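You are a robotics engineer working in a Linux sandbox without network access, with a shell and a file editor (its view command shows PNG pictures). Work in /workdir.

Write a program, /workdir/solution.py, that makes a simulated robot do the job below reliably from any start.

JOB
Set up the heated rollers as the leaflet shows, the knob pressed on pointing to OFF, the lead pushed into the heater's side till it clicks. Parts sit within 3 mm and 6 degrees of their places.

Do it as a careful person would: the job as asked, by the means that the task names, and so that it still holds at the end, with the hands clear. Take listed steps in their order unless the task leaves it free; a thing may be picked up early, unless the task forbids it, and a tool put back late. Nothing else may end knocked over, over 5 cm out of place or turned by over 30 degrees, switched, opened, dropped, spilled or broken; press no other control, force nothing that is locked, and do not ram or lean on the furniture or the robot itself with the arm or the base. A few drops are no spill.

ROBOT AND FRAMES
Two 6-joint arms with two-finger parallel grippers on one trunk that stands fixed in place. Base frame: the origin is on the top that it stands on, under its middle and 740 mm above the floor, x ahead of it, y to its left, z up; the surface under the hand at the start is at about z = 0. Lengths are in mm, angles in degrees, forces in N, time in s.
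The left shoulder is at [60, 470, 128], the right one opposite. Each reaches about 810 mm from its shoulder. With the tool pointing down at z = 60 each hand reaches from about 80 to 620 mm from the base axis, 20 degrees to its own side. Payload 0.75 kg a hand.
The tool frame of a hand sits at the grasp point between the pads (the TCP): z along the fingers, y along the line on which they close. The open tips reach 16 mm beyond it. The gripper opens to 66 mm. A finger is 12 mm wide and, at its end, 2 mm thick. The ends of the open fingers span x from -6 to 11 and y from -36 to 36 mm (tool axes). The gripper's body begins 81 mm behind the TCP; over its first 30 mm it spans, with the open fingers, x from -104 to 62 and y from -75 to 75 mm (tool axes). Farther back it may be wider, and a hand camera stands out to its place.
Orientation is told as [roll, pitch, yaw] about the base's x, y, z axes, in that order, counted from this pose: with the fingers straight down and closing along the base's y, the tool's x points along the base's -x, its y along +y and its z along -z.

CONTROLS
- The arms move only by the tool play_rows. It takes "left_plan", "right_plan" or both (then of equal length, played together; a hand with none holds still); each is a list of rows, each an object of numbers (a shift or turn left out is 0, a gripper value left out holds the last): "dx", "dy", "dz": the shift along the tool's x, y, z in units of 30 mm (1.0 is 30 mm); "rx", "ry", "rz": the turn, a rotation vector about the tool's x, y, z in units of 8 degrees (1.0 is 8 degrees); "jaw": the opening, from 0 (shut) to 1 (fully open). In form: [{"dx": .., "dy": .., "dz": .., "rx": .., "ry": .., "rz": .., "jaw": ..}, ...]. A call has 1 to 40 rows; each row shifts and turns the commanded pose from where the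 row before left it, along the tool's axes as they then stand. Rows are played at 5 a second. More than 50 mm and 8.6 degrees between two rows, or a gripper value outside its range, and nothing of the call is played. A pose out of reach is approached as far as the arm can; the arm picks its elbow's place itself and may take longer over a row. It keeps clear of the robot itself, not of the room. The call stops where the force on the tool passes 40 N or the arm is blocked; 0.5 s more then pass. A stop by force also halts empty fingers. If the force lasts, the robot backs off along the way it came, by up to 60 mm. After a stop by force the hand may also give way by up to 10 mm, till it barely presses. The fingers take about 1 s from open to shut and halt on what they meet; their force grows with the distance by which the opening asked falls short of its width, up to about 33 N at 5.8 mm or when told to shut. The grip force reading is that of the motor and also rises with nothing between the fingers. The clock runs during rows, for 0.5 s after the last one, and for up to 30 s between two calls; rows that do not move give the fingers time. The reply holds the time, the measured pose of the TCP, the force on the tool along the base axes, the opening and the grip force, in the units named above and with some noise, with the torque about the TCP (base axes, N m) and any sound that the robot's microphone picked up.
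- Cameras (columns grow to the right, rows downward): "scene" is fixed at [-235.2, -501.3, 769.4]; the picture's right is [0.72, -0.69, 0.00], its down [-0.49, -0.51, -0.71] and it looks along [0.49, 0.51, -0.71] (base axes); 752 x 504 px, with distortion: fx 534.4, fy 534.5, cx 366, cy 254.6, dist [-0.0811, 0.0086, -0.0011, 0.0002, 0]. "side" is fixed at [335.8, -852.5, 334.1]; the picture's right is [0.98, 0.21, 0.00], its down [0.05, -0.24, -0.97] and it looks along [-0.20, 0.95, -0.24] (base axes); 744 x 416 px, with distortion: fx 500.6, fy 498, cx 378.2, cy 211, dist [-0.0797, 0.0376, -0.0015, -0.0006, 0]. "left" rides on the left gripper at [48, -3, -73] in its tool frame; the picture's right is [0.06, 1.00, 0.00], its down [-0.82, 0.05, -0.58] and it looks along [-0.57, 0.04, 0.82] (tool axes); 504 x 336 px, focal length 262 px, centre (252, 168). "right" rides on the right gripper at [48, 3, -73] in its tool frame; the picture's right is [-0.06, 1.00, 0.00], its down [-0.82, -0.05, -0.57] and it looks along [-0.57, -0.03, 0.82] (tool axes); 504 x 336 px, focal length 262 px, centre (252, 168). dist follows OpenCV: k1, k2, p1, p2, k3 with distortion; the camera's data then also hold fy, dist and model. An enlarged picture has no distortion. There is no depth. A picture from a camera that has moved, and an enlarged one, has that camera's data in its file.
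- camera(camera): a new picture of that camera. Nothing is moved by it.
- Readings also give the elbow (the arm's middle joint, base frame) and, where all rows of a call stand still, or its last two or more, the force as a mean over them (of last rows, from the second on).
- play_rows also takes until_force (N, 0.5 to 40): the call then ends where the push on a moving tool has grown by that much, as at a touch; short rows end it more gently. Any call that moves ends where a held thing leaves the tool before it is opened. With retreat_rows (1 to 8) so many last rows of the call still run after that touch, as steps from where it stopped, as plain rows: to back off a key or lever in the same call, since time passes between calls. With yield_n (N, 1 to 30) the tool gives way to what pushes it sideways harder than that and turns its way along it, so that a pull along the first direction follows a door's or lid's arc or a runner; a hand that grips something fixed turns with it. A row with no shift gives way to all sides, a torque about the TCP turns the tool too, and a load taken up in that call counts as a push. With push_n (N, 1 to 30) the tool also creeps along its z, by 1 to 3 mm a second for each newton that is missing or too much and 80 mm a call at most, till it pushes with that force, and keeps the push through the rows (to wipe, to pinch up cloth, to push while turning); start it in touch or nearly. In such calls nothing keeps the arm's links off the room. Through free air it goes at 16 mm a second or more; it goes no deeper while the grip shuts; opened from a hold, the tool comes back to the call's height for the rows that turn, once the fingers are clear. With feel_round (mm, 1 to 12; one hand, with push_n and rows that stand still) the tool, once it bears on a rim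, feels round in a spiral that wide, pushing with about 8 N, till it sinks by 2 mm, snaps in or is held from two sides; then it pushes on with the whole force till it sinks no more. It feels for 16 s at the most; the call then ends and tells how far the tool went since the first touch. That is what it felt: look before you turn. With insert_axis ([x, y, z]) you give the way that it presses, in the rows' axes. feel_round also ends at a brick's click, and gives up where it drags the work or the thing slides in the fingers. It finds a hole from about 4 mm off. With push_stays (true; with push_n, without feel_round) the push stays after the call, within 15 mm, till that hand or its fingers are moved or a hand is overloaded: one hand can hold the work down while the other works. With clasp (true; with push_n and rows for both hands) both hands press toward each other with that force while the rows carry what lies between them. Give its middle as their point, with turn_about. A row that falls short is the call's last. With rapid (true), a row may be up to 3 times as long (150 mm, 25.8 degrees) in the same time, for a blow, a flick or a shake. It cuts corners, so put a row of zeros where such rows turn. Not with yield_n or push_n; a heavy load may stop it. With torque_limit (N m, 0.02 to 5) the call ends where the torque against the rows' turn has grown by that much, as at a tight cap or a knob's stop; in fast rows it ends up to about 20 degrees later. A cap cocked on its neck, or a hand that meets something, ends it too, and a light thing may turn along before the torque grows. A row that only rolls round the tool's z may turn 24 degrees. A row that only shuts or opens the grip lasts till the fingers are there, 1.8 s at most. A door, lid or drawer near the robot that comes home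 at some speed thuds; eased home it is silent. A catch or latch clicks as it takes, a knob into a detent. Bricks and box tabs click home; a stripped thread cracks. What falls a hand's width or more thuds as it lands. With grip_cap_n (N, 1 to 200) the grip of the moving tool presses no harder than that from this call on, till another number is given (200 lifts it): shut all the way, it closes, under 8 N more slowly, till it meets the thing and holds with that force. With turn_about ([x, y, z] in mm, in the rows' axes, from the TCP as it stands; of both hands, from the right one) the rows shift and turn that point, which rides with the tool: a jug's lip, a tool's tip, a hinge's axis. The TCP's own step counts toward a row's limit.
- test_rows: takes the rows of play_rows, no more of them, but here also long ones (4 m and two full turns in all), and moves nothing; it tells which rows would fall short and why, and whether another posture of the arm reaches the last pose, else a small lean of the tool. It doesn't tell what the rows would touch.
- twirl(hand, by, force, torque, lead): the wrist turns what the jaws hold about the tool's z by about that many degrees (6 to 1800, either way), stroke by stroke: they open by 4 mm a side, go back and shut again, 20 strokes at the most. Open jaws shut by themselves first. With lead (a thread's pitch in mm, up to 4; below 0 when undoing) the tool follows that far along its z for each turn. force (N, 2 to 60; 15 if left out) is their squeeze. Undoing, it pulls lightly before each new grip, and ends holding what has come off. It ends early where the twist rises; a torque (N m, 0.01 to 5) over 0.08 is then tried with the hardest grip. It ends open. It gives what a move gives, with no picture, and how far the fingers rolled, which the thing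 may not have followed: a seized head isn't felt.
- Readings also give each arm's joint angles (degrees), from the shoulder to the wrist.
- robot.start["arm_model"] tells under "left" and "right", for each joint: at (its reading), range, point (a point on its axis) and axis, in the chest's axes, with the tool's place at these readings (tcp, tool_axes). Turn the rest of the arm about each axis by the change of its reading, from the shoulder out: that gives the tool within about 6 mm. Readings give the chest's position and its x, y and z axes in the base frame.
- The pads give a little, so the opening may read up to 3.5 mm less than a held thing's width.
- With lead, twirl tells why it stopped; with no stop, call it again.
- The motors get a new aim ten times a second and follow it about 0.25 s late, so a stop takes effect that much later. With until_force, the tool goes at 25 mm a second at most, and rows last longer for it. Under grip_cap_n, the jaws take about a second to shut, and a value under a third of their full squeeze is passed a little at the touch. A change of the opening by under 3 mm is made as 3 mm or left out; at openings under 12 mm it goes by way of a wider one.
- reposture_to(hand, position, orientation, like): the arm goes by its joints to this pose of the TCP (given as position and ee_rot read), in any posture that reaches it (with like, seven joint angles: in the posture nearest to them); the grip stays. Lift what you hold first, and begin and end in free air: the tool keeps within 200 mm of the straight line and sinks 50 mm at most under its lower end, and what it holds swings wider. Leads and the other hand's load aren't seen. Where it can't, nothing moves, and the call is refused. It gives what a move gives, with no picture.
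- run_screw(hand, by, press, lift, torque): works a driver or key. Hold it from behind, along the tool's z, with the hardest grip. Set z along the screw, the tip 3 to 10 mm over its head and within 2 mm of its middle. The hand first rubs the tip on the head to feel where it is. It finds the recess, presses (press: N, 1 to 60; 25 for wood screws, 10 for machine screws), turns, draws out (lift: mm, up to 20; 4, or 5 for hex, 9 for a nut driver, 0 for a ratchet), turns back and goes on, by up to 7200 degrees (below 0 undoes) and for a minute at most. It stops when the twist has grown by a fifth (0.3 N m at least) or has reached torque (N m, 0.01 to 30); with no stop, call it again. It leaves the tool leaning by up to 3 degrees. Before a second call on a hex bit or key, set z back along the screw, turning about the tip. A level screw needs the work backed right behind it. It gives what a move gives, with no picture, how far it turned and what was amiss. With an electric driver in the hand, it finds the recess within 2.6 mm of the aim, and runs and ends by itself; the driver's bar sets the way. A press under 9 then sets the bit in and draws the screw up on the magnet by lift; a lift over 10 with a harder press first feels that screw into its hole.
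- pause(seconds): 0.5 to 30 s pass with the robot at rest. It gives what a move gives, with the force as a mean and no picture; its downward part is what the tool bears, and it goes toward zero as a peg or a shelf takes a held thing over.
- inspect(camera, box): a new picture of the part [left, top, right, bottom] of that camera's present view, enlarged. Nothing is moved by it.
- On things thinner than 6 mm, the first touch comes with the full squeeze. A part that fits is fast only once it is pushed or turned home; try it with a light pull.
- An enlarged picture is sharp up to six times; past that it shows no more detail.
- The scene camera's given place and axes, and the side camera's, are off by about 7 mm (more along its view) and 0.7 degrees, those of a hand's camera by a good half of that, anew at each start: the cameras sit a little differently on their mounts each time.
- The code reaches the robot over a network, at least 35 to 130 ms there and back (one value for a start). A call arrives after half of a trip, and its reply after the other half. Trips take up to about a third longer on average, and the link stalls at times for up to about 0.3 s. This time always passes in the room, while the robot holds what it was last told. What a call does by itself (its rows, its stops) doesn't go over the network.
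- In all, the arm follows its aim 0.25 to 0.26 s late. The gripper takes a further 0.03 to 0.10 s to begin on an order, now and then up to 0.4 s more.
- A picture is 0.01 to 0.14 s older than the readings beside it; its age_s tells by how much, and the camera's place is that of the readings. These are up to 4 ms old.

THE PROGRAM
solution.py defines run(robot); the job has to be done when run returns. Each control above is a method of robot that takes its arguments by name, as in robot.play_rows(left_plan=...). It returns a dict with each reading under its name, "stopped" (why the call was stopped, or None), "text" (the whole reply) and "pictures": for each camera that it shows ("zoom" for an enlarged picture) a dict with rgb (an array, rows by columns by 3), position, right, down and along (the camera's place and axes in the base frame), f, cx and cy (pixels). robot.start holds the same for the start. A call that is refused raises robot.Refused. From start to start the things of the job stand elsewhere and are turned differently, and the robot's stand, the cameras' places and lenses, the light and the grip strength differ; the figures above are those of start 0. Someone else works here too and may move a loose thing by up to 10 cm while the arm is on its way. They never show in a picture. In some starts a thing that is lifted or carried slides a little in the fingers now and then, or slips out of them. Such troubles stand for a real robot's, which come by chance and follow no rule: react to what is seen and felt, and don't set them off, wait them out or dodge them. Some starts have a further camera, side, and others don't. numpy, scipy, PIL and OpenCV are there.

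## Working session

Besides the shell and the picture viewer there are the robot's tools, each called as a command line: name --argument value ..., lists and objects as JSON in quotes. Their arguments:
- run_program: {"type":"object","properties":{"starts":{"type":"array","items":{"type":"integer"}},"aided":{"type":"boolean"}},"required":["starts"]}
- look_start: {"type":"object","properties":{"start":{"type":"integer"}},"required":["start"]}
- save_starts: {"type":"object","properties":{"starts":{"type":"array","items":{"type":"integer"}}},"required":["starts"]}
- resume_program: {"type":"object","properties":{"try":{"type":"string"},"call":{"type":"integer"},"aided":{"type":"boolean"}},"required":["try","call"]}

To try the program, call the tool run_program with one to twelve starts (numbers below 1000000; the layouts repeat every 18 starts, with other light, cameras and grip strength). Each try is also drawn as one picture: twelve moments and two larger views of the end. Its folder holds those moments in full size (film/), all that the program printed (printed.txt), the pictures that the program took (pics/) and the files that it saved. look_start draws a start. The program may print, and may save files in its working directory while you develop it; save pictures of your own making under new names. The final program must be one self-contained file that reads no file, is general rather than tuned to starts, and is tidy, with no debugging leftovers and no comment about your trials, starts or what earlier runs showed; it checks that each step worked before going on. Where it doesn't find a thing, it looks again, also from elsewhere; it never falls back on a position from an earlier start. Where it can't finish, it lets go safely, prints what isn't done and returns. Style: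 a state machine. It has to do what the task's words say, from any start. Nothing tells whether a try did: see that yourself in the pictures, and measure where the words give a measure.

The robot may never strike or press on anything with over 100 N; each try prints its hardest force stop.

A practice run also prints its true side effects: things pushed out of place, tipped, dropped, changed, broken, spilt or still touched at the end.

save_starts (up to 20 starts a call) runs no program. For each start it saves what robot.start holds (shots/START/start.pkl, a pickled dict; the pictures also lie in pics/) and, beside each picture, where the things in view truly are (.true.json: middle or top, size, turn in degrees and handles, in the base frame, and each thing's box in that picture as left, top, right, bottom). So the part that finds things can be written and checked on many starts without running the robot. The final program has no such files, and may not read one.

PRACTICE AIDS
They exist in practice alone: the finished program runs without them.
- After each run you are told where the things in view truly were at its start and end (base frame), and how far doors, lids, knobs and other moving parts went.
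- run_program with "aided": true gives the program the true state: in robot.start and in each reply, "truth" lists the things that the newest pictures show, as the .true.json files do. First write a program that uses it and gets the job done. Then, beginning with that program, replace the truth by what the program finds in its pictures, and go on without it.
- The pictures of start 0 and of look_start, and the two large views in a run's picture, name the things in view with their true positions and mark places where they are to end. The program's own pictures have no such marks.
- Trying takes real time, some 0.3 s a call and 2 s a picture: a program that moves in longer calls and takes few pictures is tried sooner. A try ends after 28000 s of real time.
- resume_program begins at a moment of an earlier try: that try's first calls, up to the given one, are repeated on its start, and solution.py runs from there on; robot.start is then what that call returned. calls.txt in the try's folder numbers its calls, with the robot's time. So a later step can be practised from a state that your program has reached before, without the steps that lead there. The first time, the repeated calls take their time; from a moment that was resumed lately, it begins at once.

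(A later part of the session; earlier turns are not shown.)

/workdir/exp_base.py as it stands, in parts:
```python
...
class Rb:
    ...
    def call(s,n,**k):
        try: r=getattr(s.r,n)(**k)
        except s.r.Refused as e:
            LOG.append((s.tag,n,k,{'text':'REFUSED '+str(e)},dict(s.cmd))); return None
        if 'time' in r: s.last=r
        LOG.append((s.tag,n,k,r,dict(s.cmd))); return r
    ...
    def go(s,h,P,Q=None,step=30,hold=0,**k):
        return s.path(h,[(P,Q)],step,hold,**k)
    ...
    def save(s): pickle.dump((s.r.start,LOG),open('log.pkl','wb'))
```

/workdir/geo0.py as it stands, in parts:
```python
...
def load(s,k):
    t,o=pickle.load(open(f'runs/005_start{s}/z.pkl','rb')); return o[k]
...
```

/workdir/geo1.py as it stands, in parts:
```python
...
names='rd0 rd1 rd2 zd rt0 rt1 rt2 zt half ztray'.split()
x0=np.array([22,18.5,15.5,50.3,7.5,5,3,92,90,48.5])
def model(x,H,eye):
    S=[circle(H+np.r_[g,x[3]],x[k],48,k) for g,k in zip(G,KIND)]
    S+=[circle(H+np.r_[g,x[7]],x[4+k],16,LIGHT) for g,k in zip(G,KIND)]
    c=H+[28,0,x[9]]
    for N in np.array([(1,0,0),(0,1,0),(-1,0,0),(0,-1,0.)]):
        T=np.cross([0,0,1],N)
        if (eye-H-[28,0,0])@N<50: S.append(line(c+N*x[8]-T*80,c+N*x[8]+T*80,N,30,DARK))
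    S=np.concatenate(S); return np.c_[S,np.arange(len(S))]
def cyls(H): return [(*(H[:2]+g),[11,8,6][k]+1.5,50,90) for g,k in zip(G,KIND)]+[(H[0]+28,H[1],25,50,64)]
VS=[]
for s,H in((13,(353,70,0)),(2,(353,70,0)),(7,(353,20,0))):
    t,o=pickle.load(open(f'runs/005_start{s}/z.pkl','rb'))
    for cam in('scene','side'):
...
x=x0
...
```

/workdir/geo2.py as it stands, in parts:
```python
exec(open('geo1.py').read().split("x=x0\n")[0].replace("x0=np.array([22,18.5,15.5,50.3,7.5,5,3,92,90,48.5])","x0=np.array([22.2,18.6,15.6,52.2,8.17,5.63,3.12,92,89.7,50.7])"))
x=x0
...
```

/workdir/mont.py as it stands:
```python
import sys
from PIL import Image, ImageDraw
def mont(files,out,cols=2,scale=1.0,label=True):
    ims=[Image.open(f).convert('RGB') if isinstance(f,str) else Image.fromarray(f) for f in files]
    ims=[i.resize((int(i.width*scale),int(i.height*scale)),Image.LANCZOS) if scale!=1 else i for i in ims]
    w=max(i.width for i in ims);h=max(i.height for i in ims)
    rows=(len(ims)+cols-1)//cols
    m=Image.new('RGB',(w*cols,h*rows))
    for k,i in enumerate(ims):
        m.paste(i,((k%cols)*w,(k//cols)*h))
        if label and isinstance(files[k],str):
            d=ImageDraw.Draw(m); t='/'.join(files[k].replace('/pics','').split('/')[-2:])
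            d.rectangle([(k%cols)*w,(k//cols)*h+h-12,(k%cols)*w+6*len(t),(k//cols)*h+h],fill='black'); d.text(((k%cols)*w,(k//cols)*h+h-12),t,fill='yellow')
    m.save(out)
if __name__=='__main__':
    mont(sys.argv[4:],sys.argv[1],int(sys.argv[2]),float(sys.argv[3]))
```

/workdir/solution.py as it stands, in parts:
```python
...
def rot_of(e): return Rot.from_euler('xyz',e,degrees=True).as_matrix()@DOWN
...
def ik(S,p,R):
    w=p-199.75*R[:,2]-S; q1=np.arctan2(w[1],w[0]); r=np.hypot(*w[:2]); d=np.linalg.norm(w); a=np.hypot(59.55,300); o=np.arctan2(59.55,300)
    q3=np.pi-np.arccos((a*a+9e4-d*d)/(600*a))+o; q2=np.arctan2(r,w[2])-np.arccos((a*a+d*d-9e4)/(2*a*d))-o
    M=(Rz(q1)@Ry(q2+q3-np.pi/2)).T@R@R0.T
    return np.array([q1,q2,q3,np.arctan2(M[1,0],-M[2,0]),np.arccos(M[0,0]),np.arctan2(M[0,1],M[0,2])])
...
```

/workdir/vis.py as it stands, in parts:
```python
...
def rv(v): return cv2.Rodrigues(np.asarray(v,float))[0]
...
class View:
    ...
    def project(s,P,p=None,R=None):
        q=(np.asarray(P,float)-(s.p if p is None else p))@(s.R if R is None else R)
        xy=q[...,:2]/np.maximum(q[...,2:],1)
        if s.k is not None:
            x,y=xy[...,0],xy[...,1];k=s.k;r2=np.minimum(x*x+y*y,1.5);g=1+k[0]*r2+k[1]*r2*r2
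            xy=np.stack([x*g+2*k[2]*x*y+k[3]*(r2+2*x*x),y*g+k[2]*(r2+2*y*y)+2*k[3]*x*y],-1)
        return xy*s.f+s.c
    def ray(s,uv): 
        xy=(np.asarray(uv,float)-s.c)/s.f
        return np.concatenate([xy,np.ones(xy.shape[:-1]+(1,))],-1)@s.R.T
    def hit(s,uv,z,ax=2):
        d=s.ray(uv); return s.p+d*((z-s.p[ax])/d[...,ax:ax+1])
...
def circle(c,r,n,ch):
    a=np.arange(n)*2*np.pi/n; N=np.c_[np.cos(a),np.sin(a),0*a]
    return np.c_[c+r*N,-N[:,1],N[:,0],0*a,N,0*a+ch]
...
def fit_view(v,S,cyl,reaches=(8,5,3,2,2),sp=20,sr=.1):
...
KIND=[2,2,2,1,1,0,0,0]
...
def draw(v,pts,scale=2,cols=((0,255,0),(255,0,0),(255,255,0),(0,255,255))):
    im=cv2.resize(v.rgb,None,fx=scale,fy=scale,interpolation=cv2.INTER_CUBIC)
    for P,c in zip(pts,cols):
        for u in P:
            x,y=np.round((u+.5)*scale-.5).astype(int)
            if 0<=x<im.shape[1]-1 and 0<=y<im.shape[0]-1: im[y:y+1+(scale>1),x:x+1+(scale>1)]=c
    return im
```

run_program --starts '[7,2]' --aided true

```text
start 7: the program ran to its end; ended at 129 s after 122 calls; force stops 0; side effects: none; picture: runs/007_start7/film.png
truly, at the start (base frame, mm): large heated roller middle [394.0, -189.0, 31.0], turned 87.0 degrees; large heated roller middle [323.0, -140.0, 31.0], turned -139.0 degrees; large heated roller middle [293.0, -265.0, 31.0], turned 91.0 degrees; medium heated roller middle [525.0, -118.0, 31.0], turned 33.0 degrees; medium heated roller middle [175.0, -316.0, 31.0], turned 24.0 degrees; small heated roller middle [128.0, -233.0, 31.0], turned 120.0 degrees; small heated roller middle [534.0, -185.0, 31.0], turned 66.0 degrees; small heated roller middle [116.0, -135.0, 31.0], turned 40.0 degrees; pin cup middle [187.0, -130.0, 25.0], turned 36.0 degrees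; clear cover middle [340.0, 338.0, 53.0], turned -78.0 degrees; heat knob middle [176.0, 92.0, 9.0], turned 137.0 degrees; lead connector middle [247.0, -156.0, 8.0], turned -6.0 degrees; roller heater middle [353.0, 20.0, 46.0], turned -90.0 degrees; heater lead middle [383.0, -341.0, 3.0]; wide-tooth comb middle [334.0, -442.0, 19.0], turned -90.0 degrees; wooden rest middle [333.0, -465.0, 8.0], turned -90.0 degrees
truly, at the end (base frame, mm): large heated roller middle [394.0, -189.0, 31.0], turned 87.0 degrees; large heated roller middle [323.0, -140.0, 31.0], turned -139.0 degrees; large heated roller middle [293.0, -265.0, 31.0], turned 91.0 degrees; medium heated roller middle [525.0, -118.0, 31.0], turned 33.0 degrees; medium heated roller middle [175.0, -316.0, 31.0], turned 24.0 degrees; small heated roller middle [128.0, -233.0, 31.0], turned 120.0 degrees; small heated roller middle [534.0, -185.0, 31.0], turned 66.0 degrees; small heated roller middle [116.0, -135.0, 31.0], turned 40.0 degrees; pin cup middle [187.0, -130.0, 25.0], turned 36.0 degrees; clear cover middle [340.0, 338.0, 53.0], turned -78.0 degrees; heat knob middle [176.0, 92.0, 9.0], turned 137.0 degrees; lead connector middle [247.0, -156.0, 8.0], turned -6.0 degrees; wide-tooth comb middle [334.0, -442.0, 19.0], turned -90.0 degrees; heater lead middle [383.0, -341.0, 3.0]; dripper nozzle middle [278.0, -502.0, 22.0], turned 90.0 degrees; wooden rest middle [333.0, -465.0, 8.0], turned -90.0 degrees

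start 2: the program ran to its end; ended at 124 s after 122 calls; force stops 0; side effects: none; picture: runs/007_start2/film.png
truly, at the start (base frame, mm): large heated roller middle [423.0, -114.0, 31.0], turned 96.0 degrees; large heated roller middle [435.0, -260.0, 31.0], turned 98.0 degrees; large heated roller middle [254.0, -192.0, 31.0], turned 97.0 degrees; medium heated roller middle [313.0, -128.0, 31.0], turned -105.0 degrees; medium heated roller middle [156.0, -249.0, 31.0], turned 104.0 degrees; small heated roller middle [420.0, -181.0, 31.0], turned -97.0 degrees; small heated roller middle [479.0, -81.0, 31.0], turned 163.0 degrees; small heated roller middle [75.0, -129.0, 31.0], turned 123.0 degrees; pin cup middle [124.0, 76.0, 25.0], turned -22.0 degrees; clear cover middle [303.0, 383.0, 53.0], turned -10.0 degrees; heat knob middle [170.0, 188.0, 9.0], turned -132.0 degrees; lead connector middle [253.0, -99.0, 8.0], turned 0.0 degrees; roller heater middle [353.0, 70.0, 46.0], turned -90.0 degrees; heater lead middle [400.0, -257.0, 4.0]; wide-tooth comb middle [334.0, -392.0, 19.0], turned -90.0 degrees; roller leaflet middle [623.0, 109.0, 133.0], turned -86.0 degrees
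truly, at the end (base frame, mm): large heated roller middle [423.0, -114.0, 31.0], turned 96.0 degrees; large heated roller middle [435.0, -260.0, 31.0], turned 98.0 degrees; large heated roller middle [254.0, -192.0, 31.0], turned 97.0 degrees; medium heated roller middle [313.0, -128.0, 31.0], turned -105.0 degrees; medium heated roller middle [156.0, -249.0, 31.0], turned 104.0 degrees; small heated roller middle [420.0, -181.0, 31.0], turned -97.0 degrees; small heated roller middle [479.0, -81.0, 31.0], turned 163.0 degrees; small heated roller middle [75.0, -129.0, 31.0], turned 123.0 degrees; pin cup middle [124.0, 76.0, 25.0], turned -22.0 degrees; clear cover middle [303.0, 383.0, 53.0], turned -10.0 degrees; heat knob middle [170.0, 188.0, 9.0], turned -132.0 degrees; lead connector middle [253.0, -99.0, 8.0], turned 0.0 degrees; wide-tooth comb middle [334.0, -392.0, 19.0], turned -90.0 degrees; dripper nozzle middle [278.0, -452.0, 22.0], turned 90.0 degrees; wooden rest middle [333.0, -415.0, 8.0], turned -90.0 degrees; heater lead middle [400.0, -257.0, 4.0]
```

```bash
cd /workdir; cat > an5.py <<'E'
exec(open('runs/007_start7/solution.py').read())
np.set_printoptions(precision=2,suppress=True,linewidth=200)
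for s in(7,2):
    st,L=pickle.load(open(f'runs/007_start{s}/log.pkl','rb')); E=[]
    for tag,n,k,r,cmd in L:
        if 'time' not in r or n!='play_rows':
            if 'REF' in r['text']: print(r['text'])
            continue
        h='left' if 'left_plan' in k else 'right'; S=np.array([60,470 if h=='left' else -470,128.])
        q=ik(S,np.array(r[h+'_position']),rot_of(r[h+'_ee_rot'])); e=np.degrees(ik(S,*cmd[h])-q)
        if r['stopped']: print(r['stopped'])
        if tag=='db':
            E.append(e)
            if len(E)==10:
                E=np.array(E); print(s,h,np.degrees(q).round(),'d',np.abs(E[3]+E[4]-E[1]-E[2])/4,'mid',E[1:5].mean(0))
                if s==7 and h=='right' and abs(np.degrees(q[1])-30)<4: print(E.T)
                E=[]
        if tag=='drift' and s==7: print('drift',np.array(r[h+'_position'])-cmd[h][0],e)
        if tag=='grip' and s==7: print(r['time'],r['right_finger_gap'],r['right_finger_force'])
E
python3 an5.py; ls runs/007_start7/pics/*png runs/007_start2/pics/*png | grep -v 000_; python3 mont.py v/m.png 2 1 runs/007_start{7,2}/pics/*zoom.png runs/007_start7/pics/0[1-9]*right.png
```

```text
7 right [ 56. -19. 117.   1.  83.   1.] d [0.15 0.47 0.38 0.32 0.06 0.14] mid [ 0.11 -0.28 -0.61  0.02 -0.02  0.15]
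7 right [56. 10. 86.  1. 86.  1.] d [0.12 0.76 0.5  0.16 0.3  0.19] mid [ 0.01 -0.77 -0.52  0.02 -0.02 -0.03]
7 right [56. 35. 48.  1. 99.  0.] d [0.12 0.91 0.44 0.18 0.15 0.2 ] mid [-0.01 -1.27 -0.19 -0.   -0.24 -0.06]
7 right [56. 34. 57.  1. 57.  1.] d [0.06 0.76 0.09 0.37 0.13 0.05] mid [ 0.07 -1.45 -0.   -0.09 -0.43  0.22]
[[-0.06  0.15  0.12  0.03 -0.   -0.2  -0.17 -0.22  0.04 -0.1 ]
 [-0.16 -2.11 -2.32 -0.6  -0.79 -1.04 -1.36 -1.64 -1.98 -2.03]
 [-1.15  0.01  0.17 -0.29  0.11  0.28  0.47  0.2   0.12 -0.32]
 [ 0.21 -0.36 -0.55  0.1   0.46 -0.12 -0.23  0.13 -0.23 -0.23]
 [ 0.12 -0.38 -0.24 -0.39 -0.73 -0.54 -0.84 -0.41 -0.41 -0.14]
 [ 0.07  0.11  0.23  0.49  0.05  0.    0.14 -0.28  0.02 -0.04]]
drift [-0.43 -2.86 -6.7 ] [ 0.05 -0.28 -0.82  0.27  0.    0.2 ]
drift [-0.03 -3.06 -7.4 ] [ 0.07 -0.23 -1.02  0.37  0.26  0.19]
drift [ 0.87 -3.36 -6.8 ] [ 0.28 -0.15 -1.03  0.21  0.38  0.52]
drift [ 0.87 -2.96 -6.7 ] [ 0.26 -0.27 -0.85  0.18  0.22  0.12]
drift [ 0.37 -3.36 -6.9 ] [ 0.26 -0.16 -1.03  0.13  0.29  0.42]
drift [-1.53 -3.26 -6.8 ] [-0.05  0.1  -1.33  0.28  0.43  0.09]
drift [ 0.97 -3.06 -7.7 ] [ 0.31 -0.21 -1.12  0.12  0.54  0.47]
drift [-0.33 -1.46 -8.2 ] [-0.07 -0.46 -0.9   0.3   0.36 -0.03]
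70.5 65.9 0.0
71.8 35.0 0.0
73.0 9.9 0.0
74.3 40.0 0.0
76.5 40.0 0.0
79.6 40.0 0.1
7 left [-55. -19. 117.   1.  83.   0.] d [0.   0.44 0.54 0.34 0.28 0.06] mid [ 0.16 -0.37 -0.49  0.04 -0.08  0.1 ]
7 left [-54.  10.  86.   1.  86.   1.] d [0.05 0.74 0.61 0.16 0.32 0.1 ] mid [ 0.12 -0.68 -0.63 -0.13  0.05  0.08]
7 left [-54.  35.  49.   1.  99.   1.] d [0.08 0.98 0.77 0.18 0.47 0.12] mid [ 0.05 -1.18 -0.4  -0.1  -0.01  0.13]
7 left [-54.  33.  57.   1.  58.   1.] d [0.03 0.92 0.63 0.11 0.39 0.21] mid [ 0.05 -1.41 -0.13 -0.08 -0.42  0.14]
2 right [ 56. -19. 117.   1.  83.   1.] d [0.11 0.56 0.62 0.21 0.25 0.06] mid [ 0.16 -0.66 -0.28  0.07 -0.07  0.14]
2 right [55. 10. 87.  1. 86.  0.] d [0.06 0.81 0.58 0.21 0.24 0.1 ] mid [ 0.1  -0.98 -0.21  0.08 -0.19  0.19]
2 right [56. 35. 49.  1. 99.  0.] d [0.05 1.06 0.88 0.24 0.44 0.06] mid [-0.05 -1.23 -0.28  0.07 -0.18 -0.04]
2 right [55. 33. 57.  1. 57.  1.] d [0.09 0.92 0.61 0.09 0.4  0.1 ] mid [ 0.05 -1.15 -0.61  0.03 -0.12 -0.07]
2 left [-55. -19. 117.   1.  83.   0.] d [0.26 0.3  0.47 0.21 0.37 0.19] mid [-0.41 -0.52 -0.36  0.06  0.02 -0.39]
2 left [-54.  10.  86.   1.  86.   1.] d [0.17 0.69 0.5  0.13 0.35 0.16] mid [ 0.14 -0.79 -0.55  0.   -0.02  0.08]
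2 left [-54.  35.  49.   1.  99.   0.] d [0.12 0.89 0.56 0.26 0.29 0.29] mid [-0.05 -1.15 -0.41  0.07 -0.09 -0.12]
2 left [-54.  33.  57.   1.  57.   1.] d [0.01 0.98 0.68 0.28 0.28 0.09] mid [-0.1  -0.88 -1.01  0.3   0.03 -0.37]
runs/007_start2/pics/077_right.png
runs/007_start2/pics/079_right.png
runs/007_start2/pics/081_right.png
runs/007_start2/pics/085_zoom.png
runs/007_start2/pics/087_zoom.png
runs/007_start7/pics/077_right.png
runs/007_start7/pics/079_right.png
runs/007_start7/pics/081_right.png
runs/007_start7/pics/085_zoom.png
runs/007_start7/pics/088_zoom.png
```

View /workdir/v/m.png

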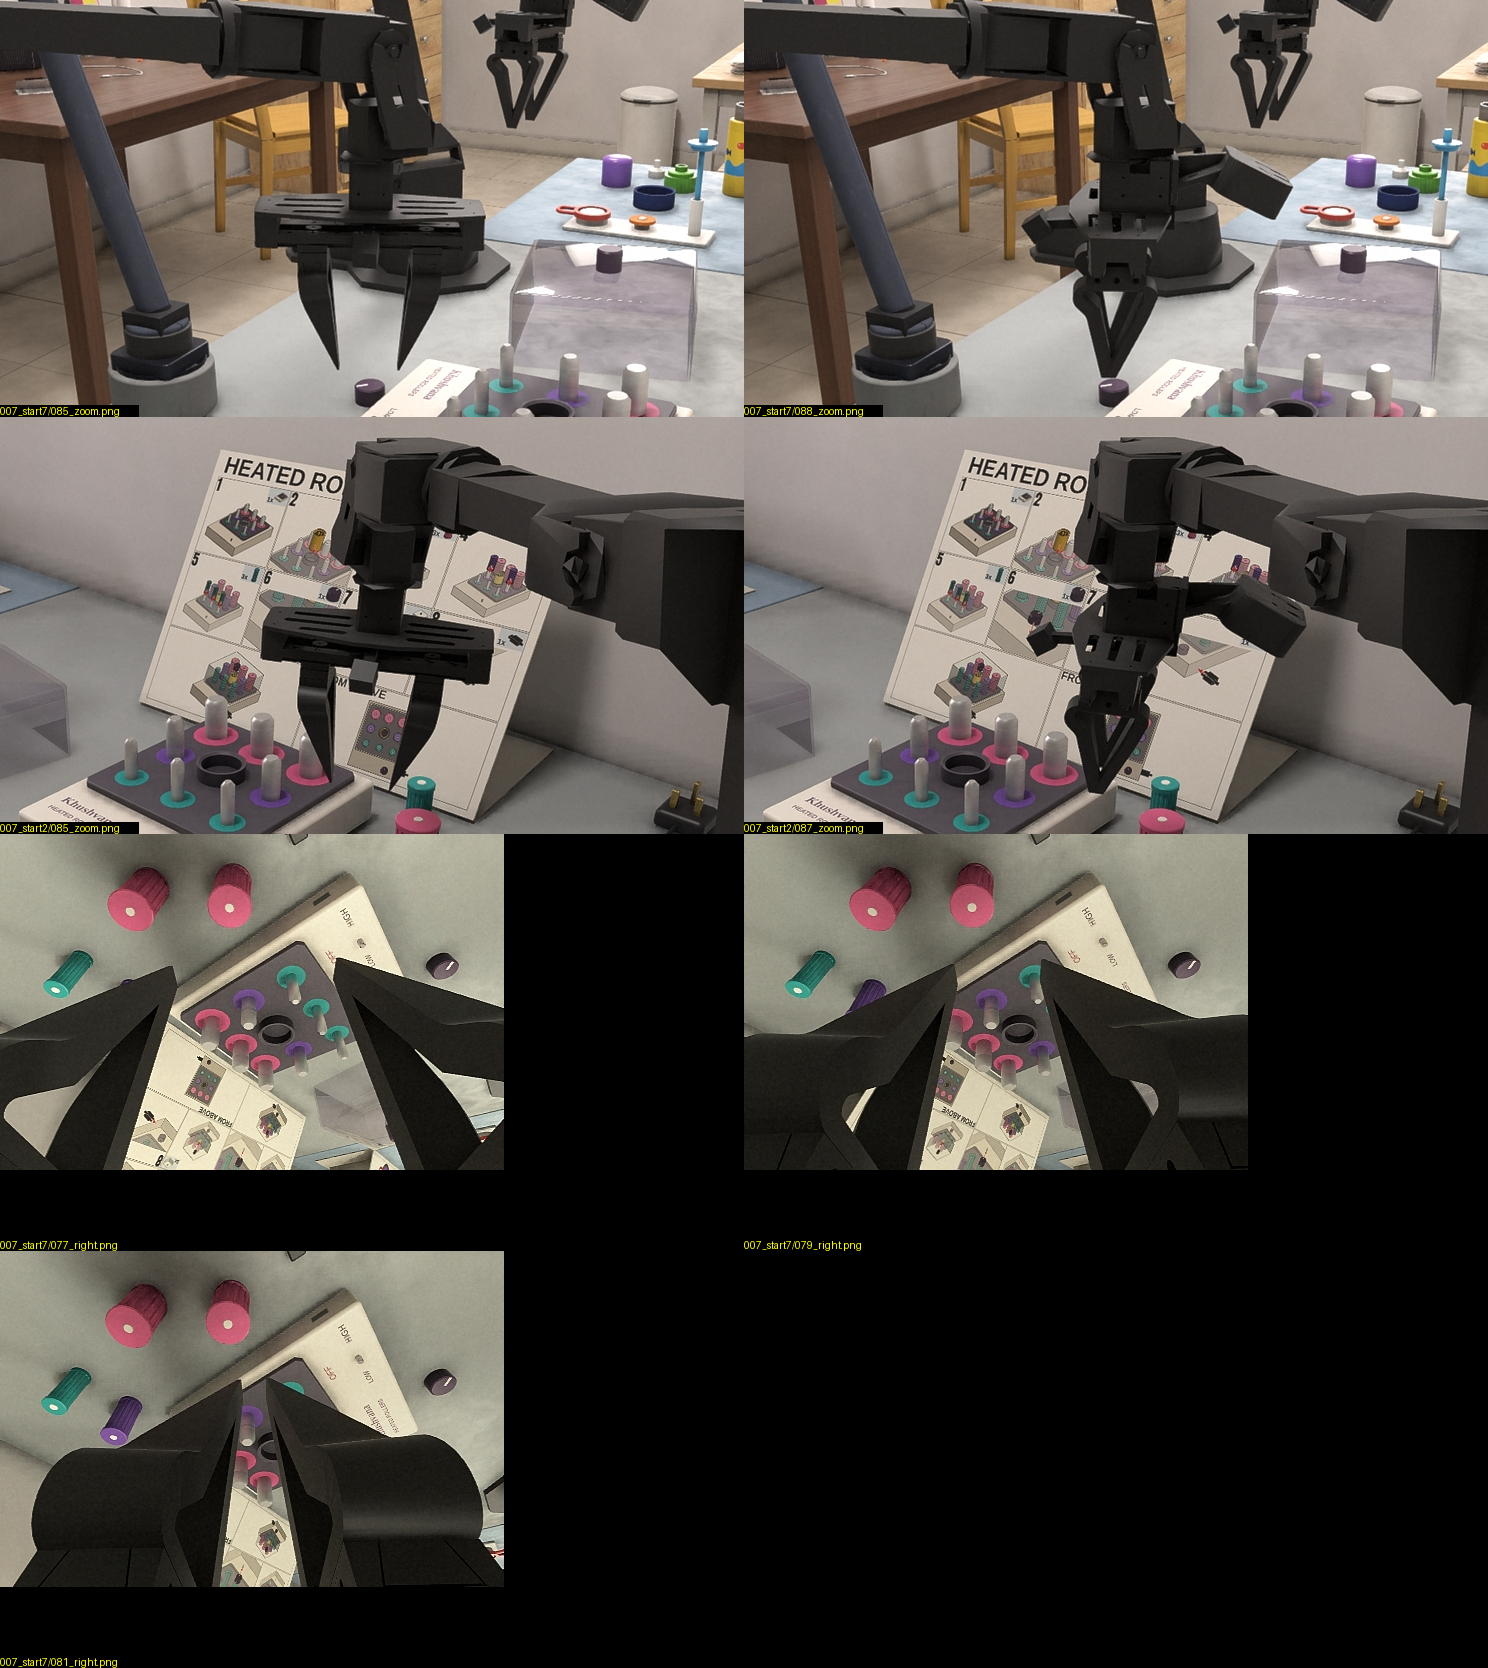

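```bash
cd /workdir; cat > an6.py <<'E'
exec(open('runs/007_start7/solution.py').read())
np.set_printoptions(precision=2,suppress=True,linewidth=250)
st,L=pickle.load(open(f'runs/006_start4/log.pkl','rb')); S=np.array([60,-470,128.])
for T in('step0','step1'):
    E=[];C=[]
    for tag,n,k,r,cmd in L:
        if tag==T:
            h='right'; E.append(np.degrees(ik(S,np.array(r[h+'_position']),rot_of(r[h+'_ee_rot'])))); C.append(np.degrees(ik(S,*cmd[h])))
    E=np.array(E);C=np.array(C)
    for j in(0,2,5): print(T,j,'cmd step %.2f'%(C[1,j]-C[0,j]),(np.diff(E[:,j])*100).round().astype(int))
E
python3 an6.py
```

```text
step0 0 cmd step -0.12 [ -9  -9 -10 -18 -16 -15 -17   0   0   2   3  11  28   5   9   6   9  15  23   8  13   9  13  11   0  -1   1 -17 -18  -9 -10]
step0 2 cmd step -0.15 [  2  -4   1  -5 -25 -10 -27  -6   0   0   1  17  10  20  22   3   3  15  39  18  10   7  31   8  -1  -3  -3   1 -33  -4 -36]
step0 5 cmd step -0.12 [ -9  -9 -10 -20  -5 -15 -16   0   0  12   3  11  20   3   9   6   9  14  24   6  13   9  22  13   0 -11   1 -28 -18  -9  -9]
step1 0 cmd step 0.10 [ -4  -5   5   9   2  15  16   0  -1   0 -19  -1  -6 -13  -9  -2 -17 -11 -14 -15  -3  -2 -16  -1  -4   0   0  22   6   5  16]
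step1 2 cmd step -0.17 [ -4 -12  -9 -33 -17 -38  -4  -4  -3   1   6  14  16  16  10   5  17  13  28  25  23  16  24   2   4  -1  -5 -10 -25 -13 -13]
step1 5 cmd step 0.10 [ -6  -4  17   8   2  17  14   0  -1 -10 -19   0  -7 -13  -9  -2 -17 -11 -13  -5  -2  -2 -16  -1  -5   0  10  24   5  -5  16]
```

```bash
cd /workdir; cat exp_base.py - > solution.py <<'E'
def run(robot):
    b=Rb(robot); h='right'
    b.go('left',[250,330,250]); b.go(h,[330,-100,200])
    P=lambda *r:b.call('play_rows',right_plan=list(r))
    Z=dict(dx=0.)
    for i in range(8):
        b.tag='m'; P(dict(dx=1.0),Z); b.tag='round'; P(dict(dx=-1.0),Z)
    for i in range(8):
        b.tag='onecall'; P(dict(dx=1.0),Z,Z,dict(dx=-1.0),Z)
    for i in range(8):
        b.tag='odd'; P(*[dict(dx=.1234)]*8,Z,Z,dict(dx=-.9872),Z)
    for i in range(8):
        b.tag='slow'; P(dict(dx=.5),Z,Z,*[dict(dx=-.1)]*5,Z)
    for i in range(8):
        b.tag='turn'; P(*[dict(rz=1.,dx=.3)]*3,Z,Z,*[dict(rz=-1.),dict(dx=-.3)]*3,Z)
    for i in range(16):
        b.tag='zero'; P(Z)
    for i in range(24):
        b.tag='tiny'; P(dict(dx=-.01))
    b.save()
E
```

```text
(no output)
```

run_program --starts '[7]' --aided true

```text
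start 7: the program ran to its end; ended at 131 s after 90 calls; force stops 0; side effects: none; picture: runs/008_start7/film.png
truly, at the start (base frame, mm): large heated roller middle [394.0, -189.0, 31.0], turned 87.0 degrees; large heated roller middle [323.0, -140.0, 31.0], turned -139.0 degrees; large heated roller middle [293.0, -265.0, 31.0], turned 91.0 degrees; medium heated roller middle [525.0, -118.0, 31.0], turned 33.0 degrees; medium heated roller middle [175.0, -316.0, 31.0], turned 24.0 degrees; small heated roller middle [128.0, -233.0, 31.0], turned 120.0 degrees; small heated roller middle [534.0, -185.0, 31.0], turned 66.0 degrees; small heated roller middle [116.0, -135.0, 31.0], turned 40.0 degrees; pin cup middle [187.0, -130.0, 25.0], turned 36.0 degrees; clear cover middle [340.0, 338.0, 53.0], turned -78.0 degrees; heat knob middle [176.0, 92.0, 9.0], turned 137.0 degrees; lead connector middle [247.0, -156.0, 8.0], turned -6.0 degrees; roller heater middle [353.0, 20.0, 46.0], turned -90.0 degrees; heater lead middle [383.0, -341.0, 3.0]; wide-tooth comb middle [334.0, -442.0, 19.0], turned -90.0 degrees; wooden rest middle [333.0, -465.0, 8.0], turned -90.0 degrees
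truly, at the end (base frame, mm): large heated roller middle [394.0, -189.0, 31.0], turned 87.0 degrees; large heated roller middle [323.0, -140.0, 31.0], turned -139.0 degrees; large heated roller middle [293.0, -265.0, 31.0], turned 91.0 degrees; medium heated roller middle [525.0, -118.0, 31.0], turned 33.0 degrees; medium heated roller middle [175.0, -316.0, 31.0], turned 24.0 degrees; small heated roller middle [128.0, -233.0, 31.0], turned 120.0 degrees; small heated roller middle [534.0, -185.0, 31.0], turned 66.0 degrees; small heated roller middle [116.0, -135.0, 31.0], turned 40.0 degrees; pin cup middle [187.0, -130.0, 25.0], turned 36.0 degrees; clear cover middle [340.0, 338.0, 53.0], turned -78.0 degrees; heat knob middle [176.0, 92.0, 9.0], turned 137.0 degrees; lead connector middle [247.0, -156.0, 8.0], turned -6.0 degrees; roller heater middle [353.0, 20.0, 46.0], turned -90.0 degrees; heater lead middle [383.0, -341.0, 3.0]; wide-tooth comb middle [334.0, -442.0, 19.0], turned -90.0 degrees; roller leaflet middle [625.0, 165.0, 133.0], turned -89.0 degrees
```

```bash
cd /workdir; cat > an7.py <<'E'
import pickle,numpy as np,collections
np.set_printoptions(precision=2,suppress=True,linewidth=250)
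st,L=pickle.load(open(f'runs/008_start7/log.pkl','rb')); S=collections.defaultdict(list)
for tag,n,k,r,cmd in L: S[tag].append(np.r_[np.array(r['right_position'])-[330,-100,200],r['right_ee_rot'][2]])
for t,v in S.items():
    if len(t)>1: print(t); print(np.array(v).T)
E
python3 an7.py
```

```text
round
[[-0.8 -0.8 -0.3 -1.2 -1.9 -0.5 -0.3  0.8]
 [-0.7 -2.  -3.7 -2.9 -2.1 -2.3 -1.7 -1.6]
 [ 0.1 -0.7  1.6  1.8  0.9  1.   0.5  0.9]
 [ 0.   0.   0.   0.   0.   0.   0.   0. ]]
onecall
[[-1.1 -1.6 -1.7 -1.4 -1.4 -0.5 -0.8 -0.1]
 [-1.8 -2.6 -1.5 -1.4 -3.  -1.8 -0.8 -3.3]
 [ 0.9  2.5  1.   1.9  0.1 -0.1  1.6  0.9]
 [ 0.   0.   0.   0.   0.   0.   0.   0. ]]
odd
[[-0.2  0.1 -1.2 -0.8 -0.9 -1.6 -0.6 -0.4]
 [-2.3 -2.7 -1.1 -0.7 -0.9 -2.4 -1.1 -2.3]
 [ 0.6  0.1 -0.5  0.8  0.5  0.8 -0.2  0.6]
 [ 0.   0.   0.   0.   0.   0.   0.   0. ]]
slow
[[-1.9 -1.2 -1.5 -1.4 -1.6 -2.7 -1.8 -2.3]
 [-1.  -0.4 -0.6 -0.2 -0.3 -0.4 -0.4  0. ]
 [ 1.3  0.2  0.6  0.6  0.1  0.6 -0.1 -0.1]
 [ 0.2  0.2  0.2  0.2  0.2  0.2  0.2  0.2]]
turn
[[-2.  -1.8 -1.3 -2.3 -1.8 -1.3 -1.6 -1.6]
 [-0.8  0.1 -0.8 -1.8 -0.9 -1.1 -1.  -1.3]
 [ 1.2  0.1 -0.5  0.2 -0.2  0.   0.3  0.4]
 [ 0.2  0.   0.   0.2  0.   0.1  0.   0. ]]
zero
[[-1.5 -1.4 -1.4 -1.3 -1.2 -1.2 -1.1 -1.1 -1.1 -1.1 -1.  -1.  -0.9 -0.9 -0.9 -0.8]
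 [-1.2 -1.2 -1.1 -1.1 -1.  -1.  -0.9 -0.9 -0.6 -0.5 -0.5 -0.5 -0.5 -0.5 -0.4 -0.4]
 [ 0.5  0.6  0.6  0.7  0.7  0.8  0.8  0.8  0.8  0.8  0.8  0.8  0.8  0.8  0.8  0.8]
 [ 0.   0.   0.   0.  -0.1 -0.1 -0.1 -0.1 -0.1 -0.1 -0.1 -0.1 -0.1 -0.1 -0.1 -0.1]]
tiny
[[-0.8 -0.8 -0.7 -0.7 -0.6 -0.4  0.   0.1  0.2  0.5  0.9  1.   1.8  1.8  2.8  3.1  3.3  3.3  3.4  3.8  4.5  4.6  4.7  5. ]
 [-0.4 -0.4 -0.3 -0.4 -0.3 -0.4 -0.6 -0.6 -0.8 -0.9 -1.1 -1.  -0.9 -0.9 -0.6 -0.8 -0.7 -0.7 -0.6 -0.8  0.1  0.1  0.2 -0.1]
 [ 0.8  0.6  0.5  0.4  0.5  0.6  0.7  0.7  0.9  0.9  0.8  0.8 -0.6 -0.5 -0.1 -0.1  0.   0.   0.1  0.1  0.2  0.3  0.3  0.4]
 [-0.1  0.   0.   0.   0.   0.   0.   0.   0.1  0.   0.1  0.   0.1  0.1  0.1  0.1  0.1  0.1  0.1  0.1  0.1  0.1  0.1  0.1]]
```

```bash
cd /workdir
cat > geo3.py <<'E'
exec(open('geo1.py').read().split("st,L=")[0].replace("x0=np.array([22,18.5,15.5,50.3,7.5,5,3,92,90,48.5])","x0=np.array([22.2,18.6,15.6,52.2,8.17,5.63,3.12,92,89.7,50.7])"))
CAM={}
for v in VS:
    fit_view(v,model(x0,v.H,v.p),cyls(v.H),(25,15,8,5,3,3),sp=2); CAM[v.name]=v
def get(s,cam,n):
    t,o=pickle.load(open(f'runs/005_start{s}/z.pkl','rb')); v=View(o[cam,n]); c=CAM[s,cam]; v.p=c.p-c.H; v.R=c.R
    v.T={x['name']:(np.array(x['centre'])-c.H,x.get('yaw')) for x in t}; return v
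def tri(*obs):
    A=np.zeros((3,3));b=np.zeros(3)
    for v,uv in obs:
        d=v.ray(uv);d/=np.linalg.norm(d);M=np.eye(3)-np.outer(d,d);A+=M;b+=M@v.p
    return np.linalg.solve(A,b)
if __name__=='__main__':
    a=get(13,'scene','socket');b=get(7,'side','socket')
    print('outer',a.hit(np.array([(284,730),(393,741),(393,787),(284,772)])-[0,503],-102,1),b.hit(np.array([(325,1136),(407,1157),(406,1202),(326,1180)])-[0,1006],-102,1))
    print('inner',a.hit(np.array([(288,734),(389,745),(389,783),(288,769)])-[0,503],-102,1))
    print(tri((a,(284,227)),(b,(325,130))))
    a=get(13,'scene','spindle');b=get(2,'scene','spindle')
    print('sp',tri((a,(1015-752,198)),(b,(1193-752,291))),'O',tri((a,(1209-752,236)),(b,(1072-752,458))))
    def box(lo,hi):
        E=[]
        for ax in range(3):
            for i in(0,1):
                for j in(0,1):
                    p=np.zeros((25,3));p[:,ax]=np.linspace(lo[ax],hi[ax],25);p[:,(ax+1)%3]=(lo,hi)[i][(ax+1)%3];p[:,(ax+2)%3]=(lo,hi)[j][(ax+2)%3];E.append(p)
        return np.concatenate(E)
    C=lambda r,z,c=(0,0):circle(np.r_[c,z],r,40,0)[:,:3]
    def show(s,cam,n,P,name=None,d=(0,0,0)):
        v=get(s,cam,n)
        if name: c,y=v.T[name]; P=P@rv([0,0,np.radians(y)]).T+c*[1,1,0]+d
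        return draw(v,[v.project(P)],1)[:416]
    plug=np.r_[box((-11,-23,0),(11,11,16)),box((-7.5,11,3.5),(7.5,23,12.5))]
    ring=np.concatenate([C(23.5,64,(28,0)),C(19.5,64,(28,0)),C(23.5,52,(28,0)),box((-130,-102,0),(130,102,44)),C(3,44,(-108,-50))]+[C([11,8.5,6][k],z,g) for g,k in zip(G,KIND) for z in(52,86)])
    cov=np.r_[box((-94,-94,0),(94,94,86)),C(13,86),C(13,106)]
    mont([show(2,'scene','plug',plug,'lead connector'),show(7,'side','plug',plug,'lead connector'),show(7,'side','tray',ring),show(7,'side','large',np.r_[C(19,60.3),C(19,0),C(4,62)],'large heated roller'),show(7,'side','cover',cov,'clear cover'),show(13,'scene','cup',np.r_[C(18,50),C(15,50),C(18,0)],'pin cup')],'v/m.png',2)
E
python3 geo3.py
```

```text
outer [[-103.61 -102.     28.62]
 [ -85.95 -102.     29.27]
 [ -86.34 -102.     18.11]
 [-104.1  -102.     18.41]] [[-103.9  -102.     28.88]
 [ -86.01 -102.     28.68]
 [ -86.48 -102.     18.61]
 [-104.01 -102.     19.07]]
inner [[-103.   -102.     27.78]
 [ -86.63 -102.     28.18]
 [ -86.96 -102.     18.97]
 [-103.4  -102.     19.27]]
[-103.46 -102.67   29.36]
sp [-107.03  -49.98   53.78] O [-76.38 -43.85  43.82]
```

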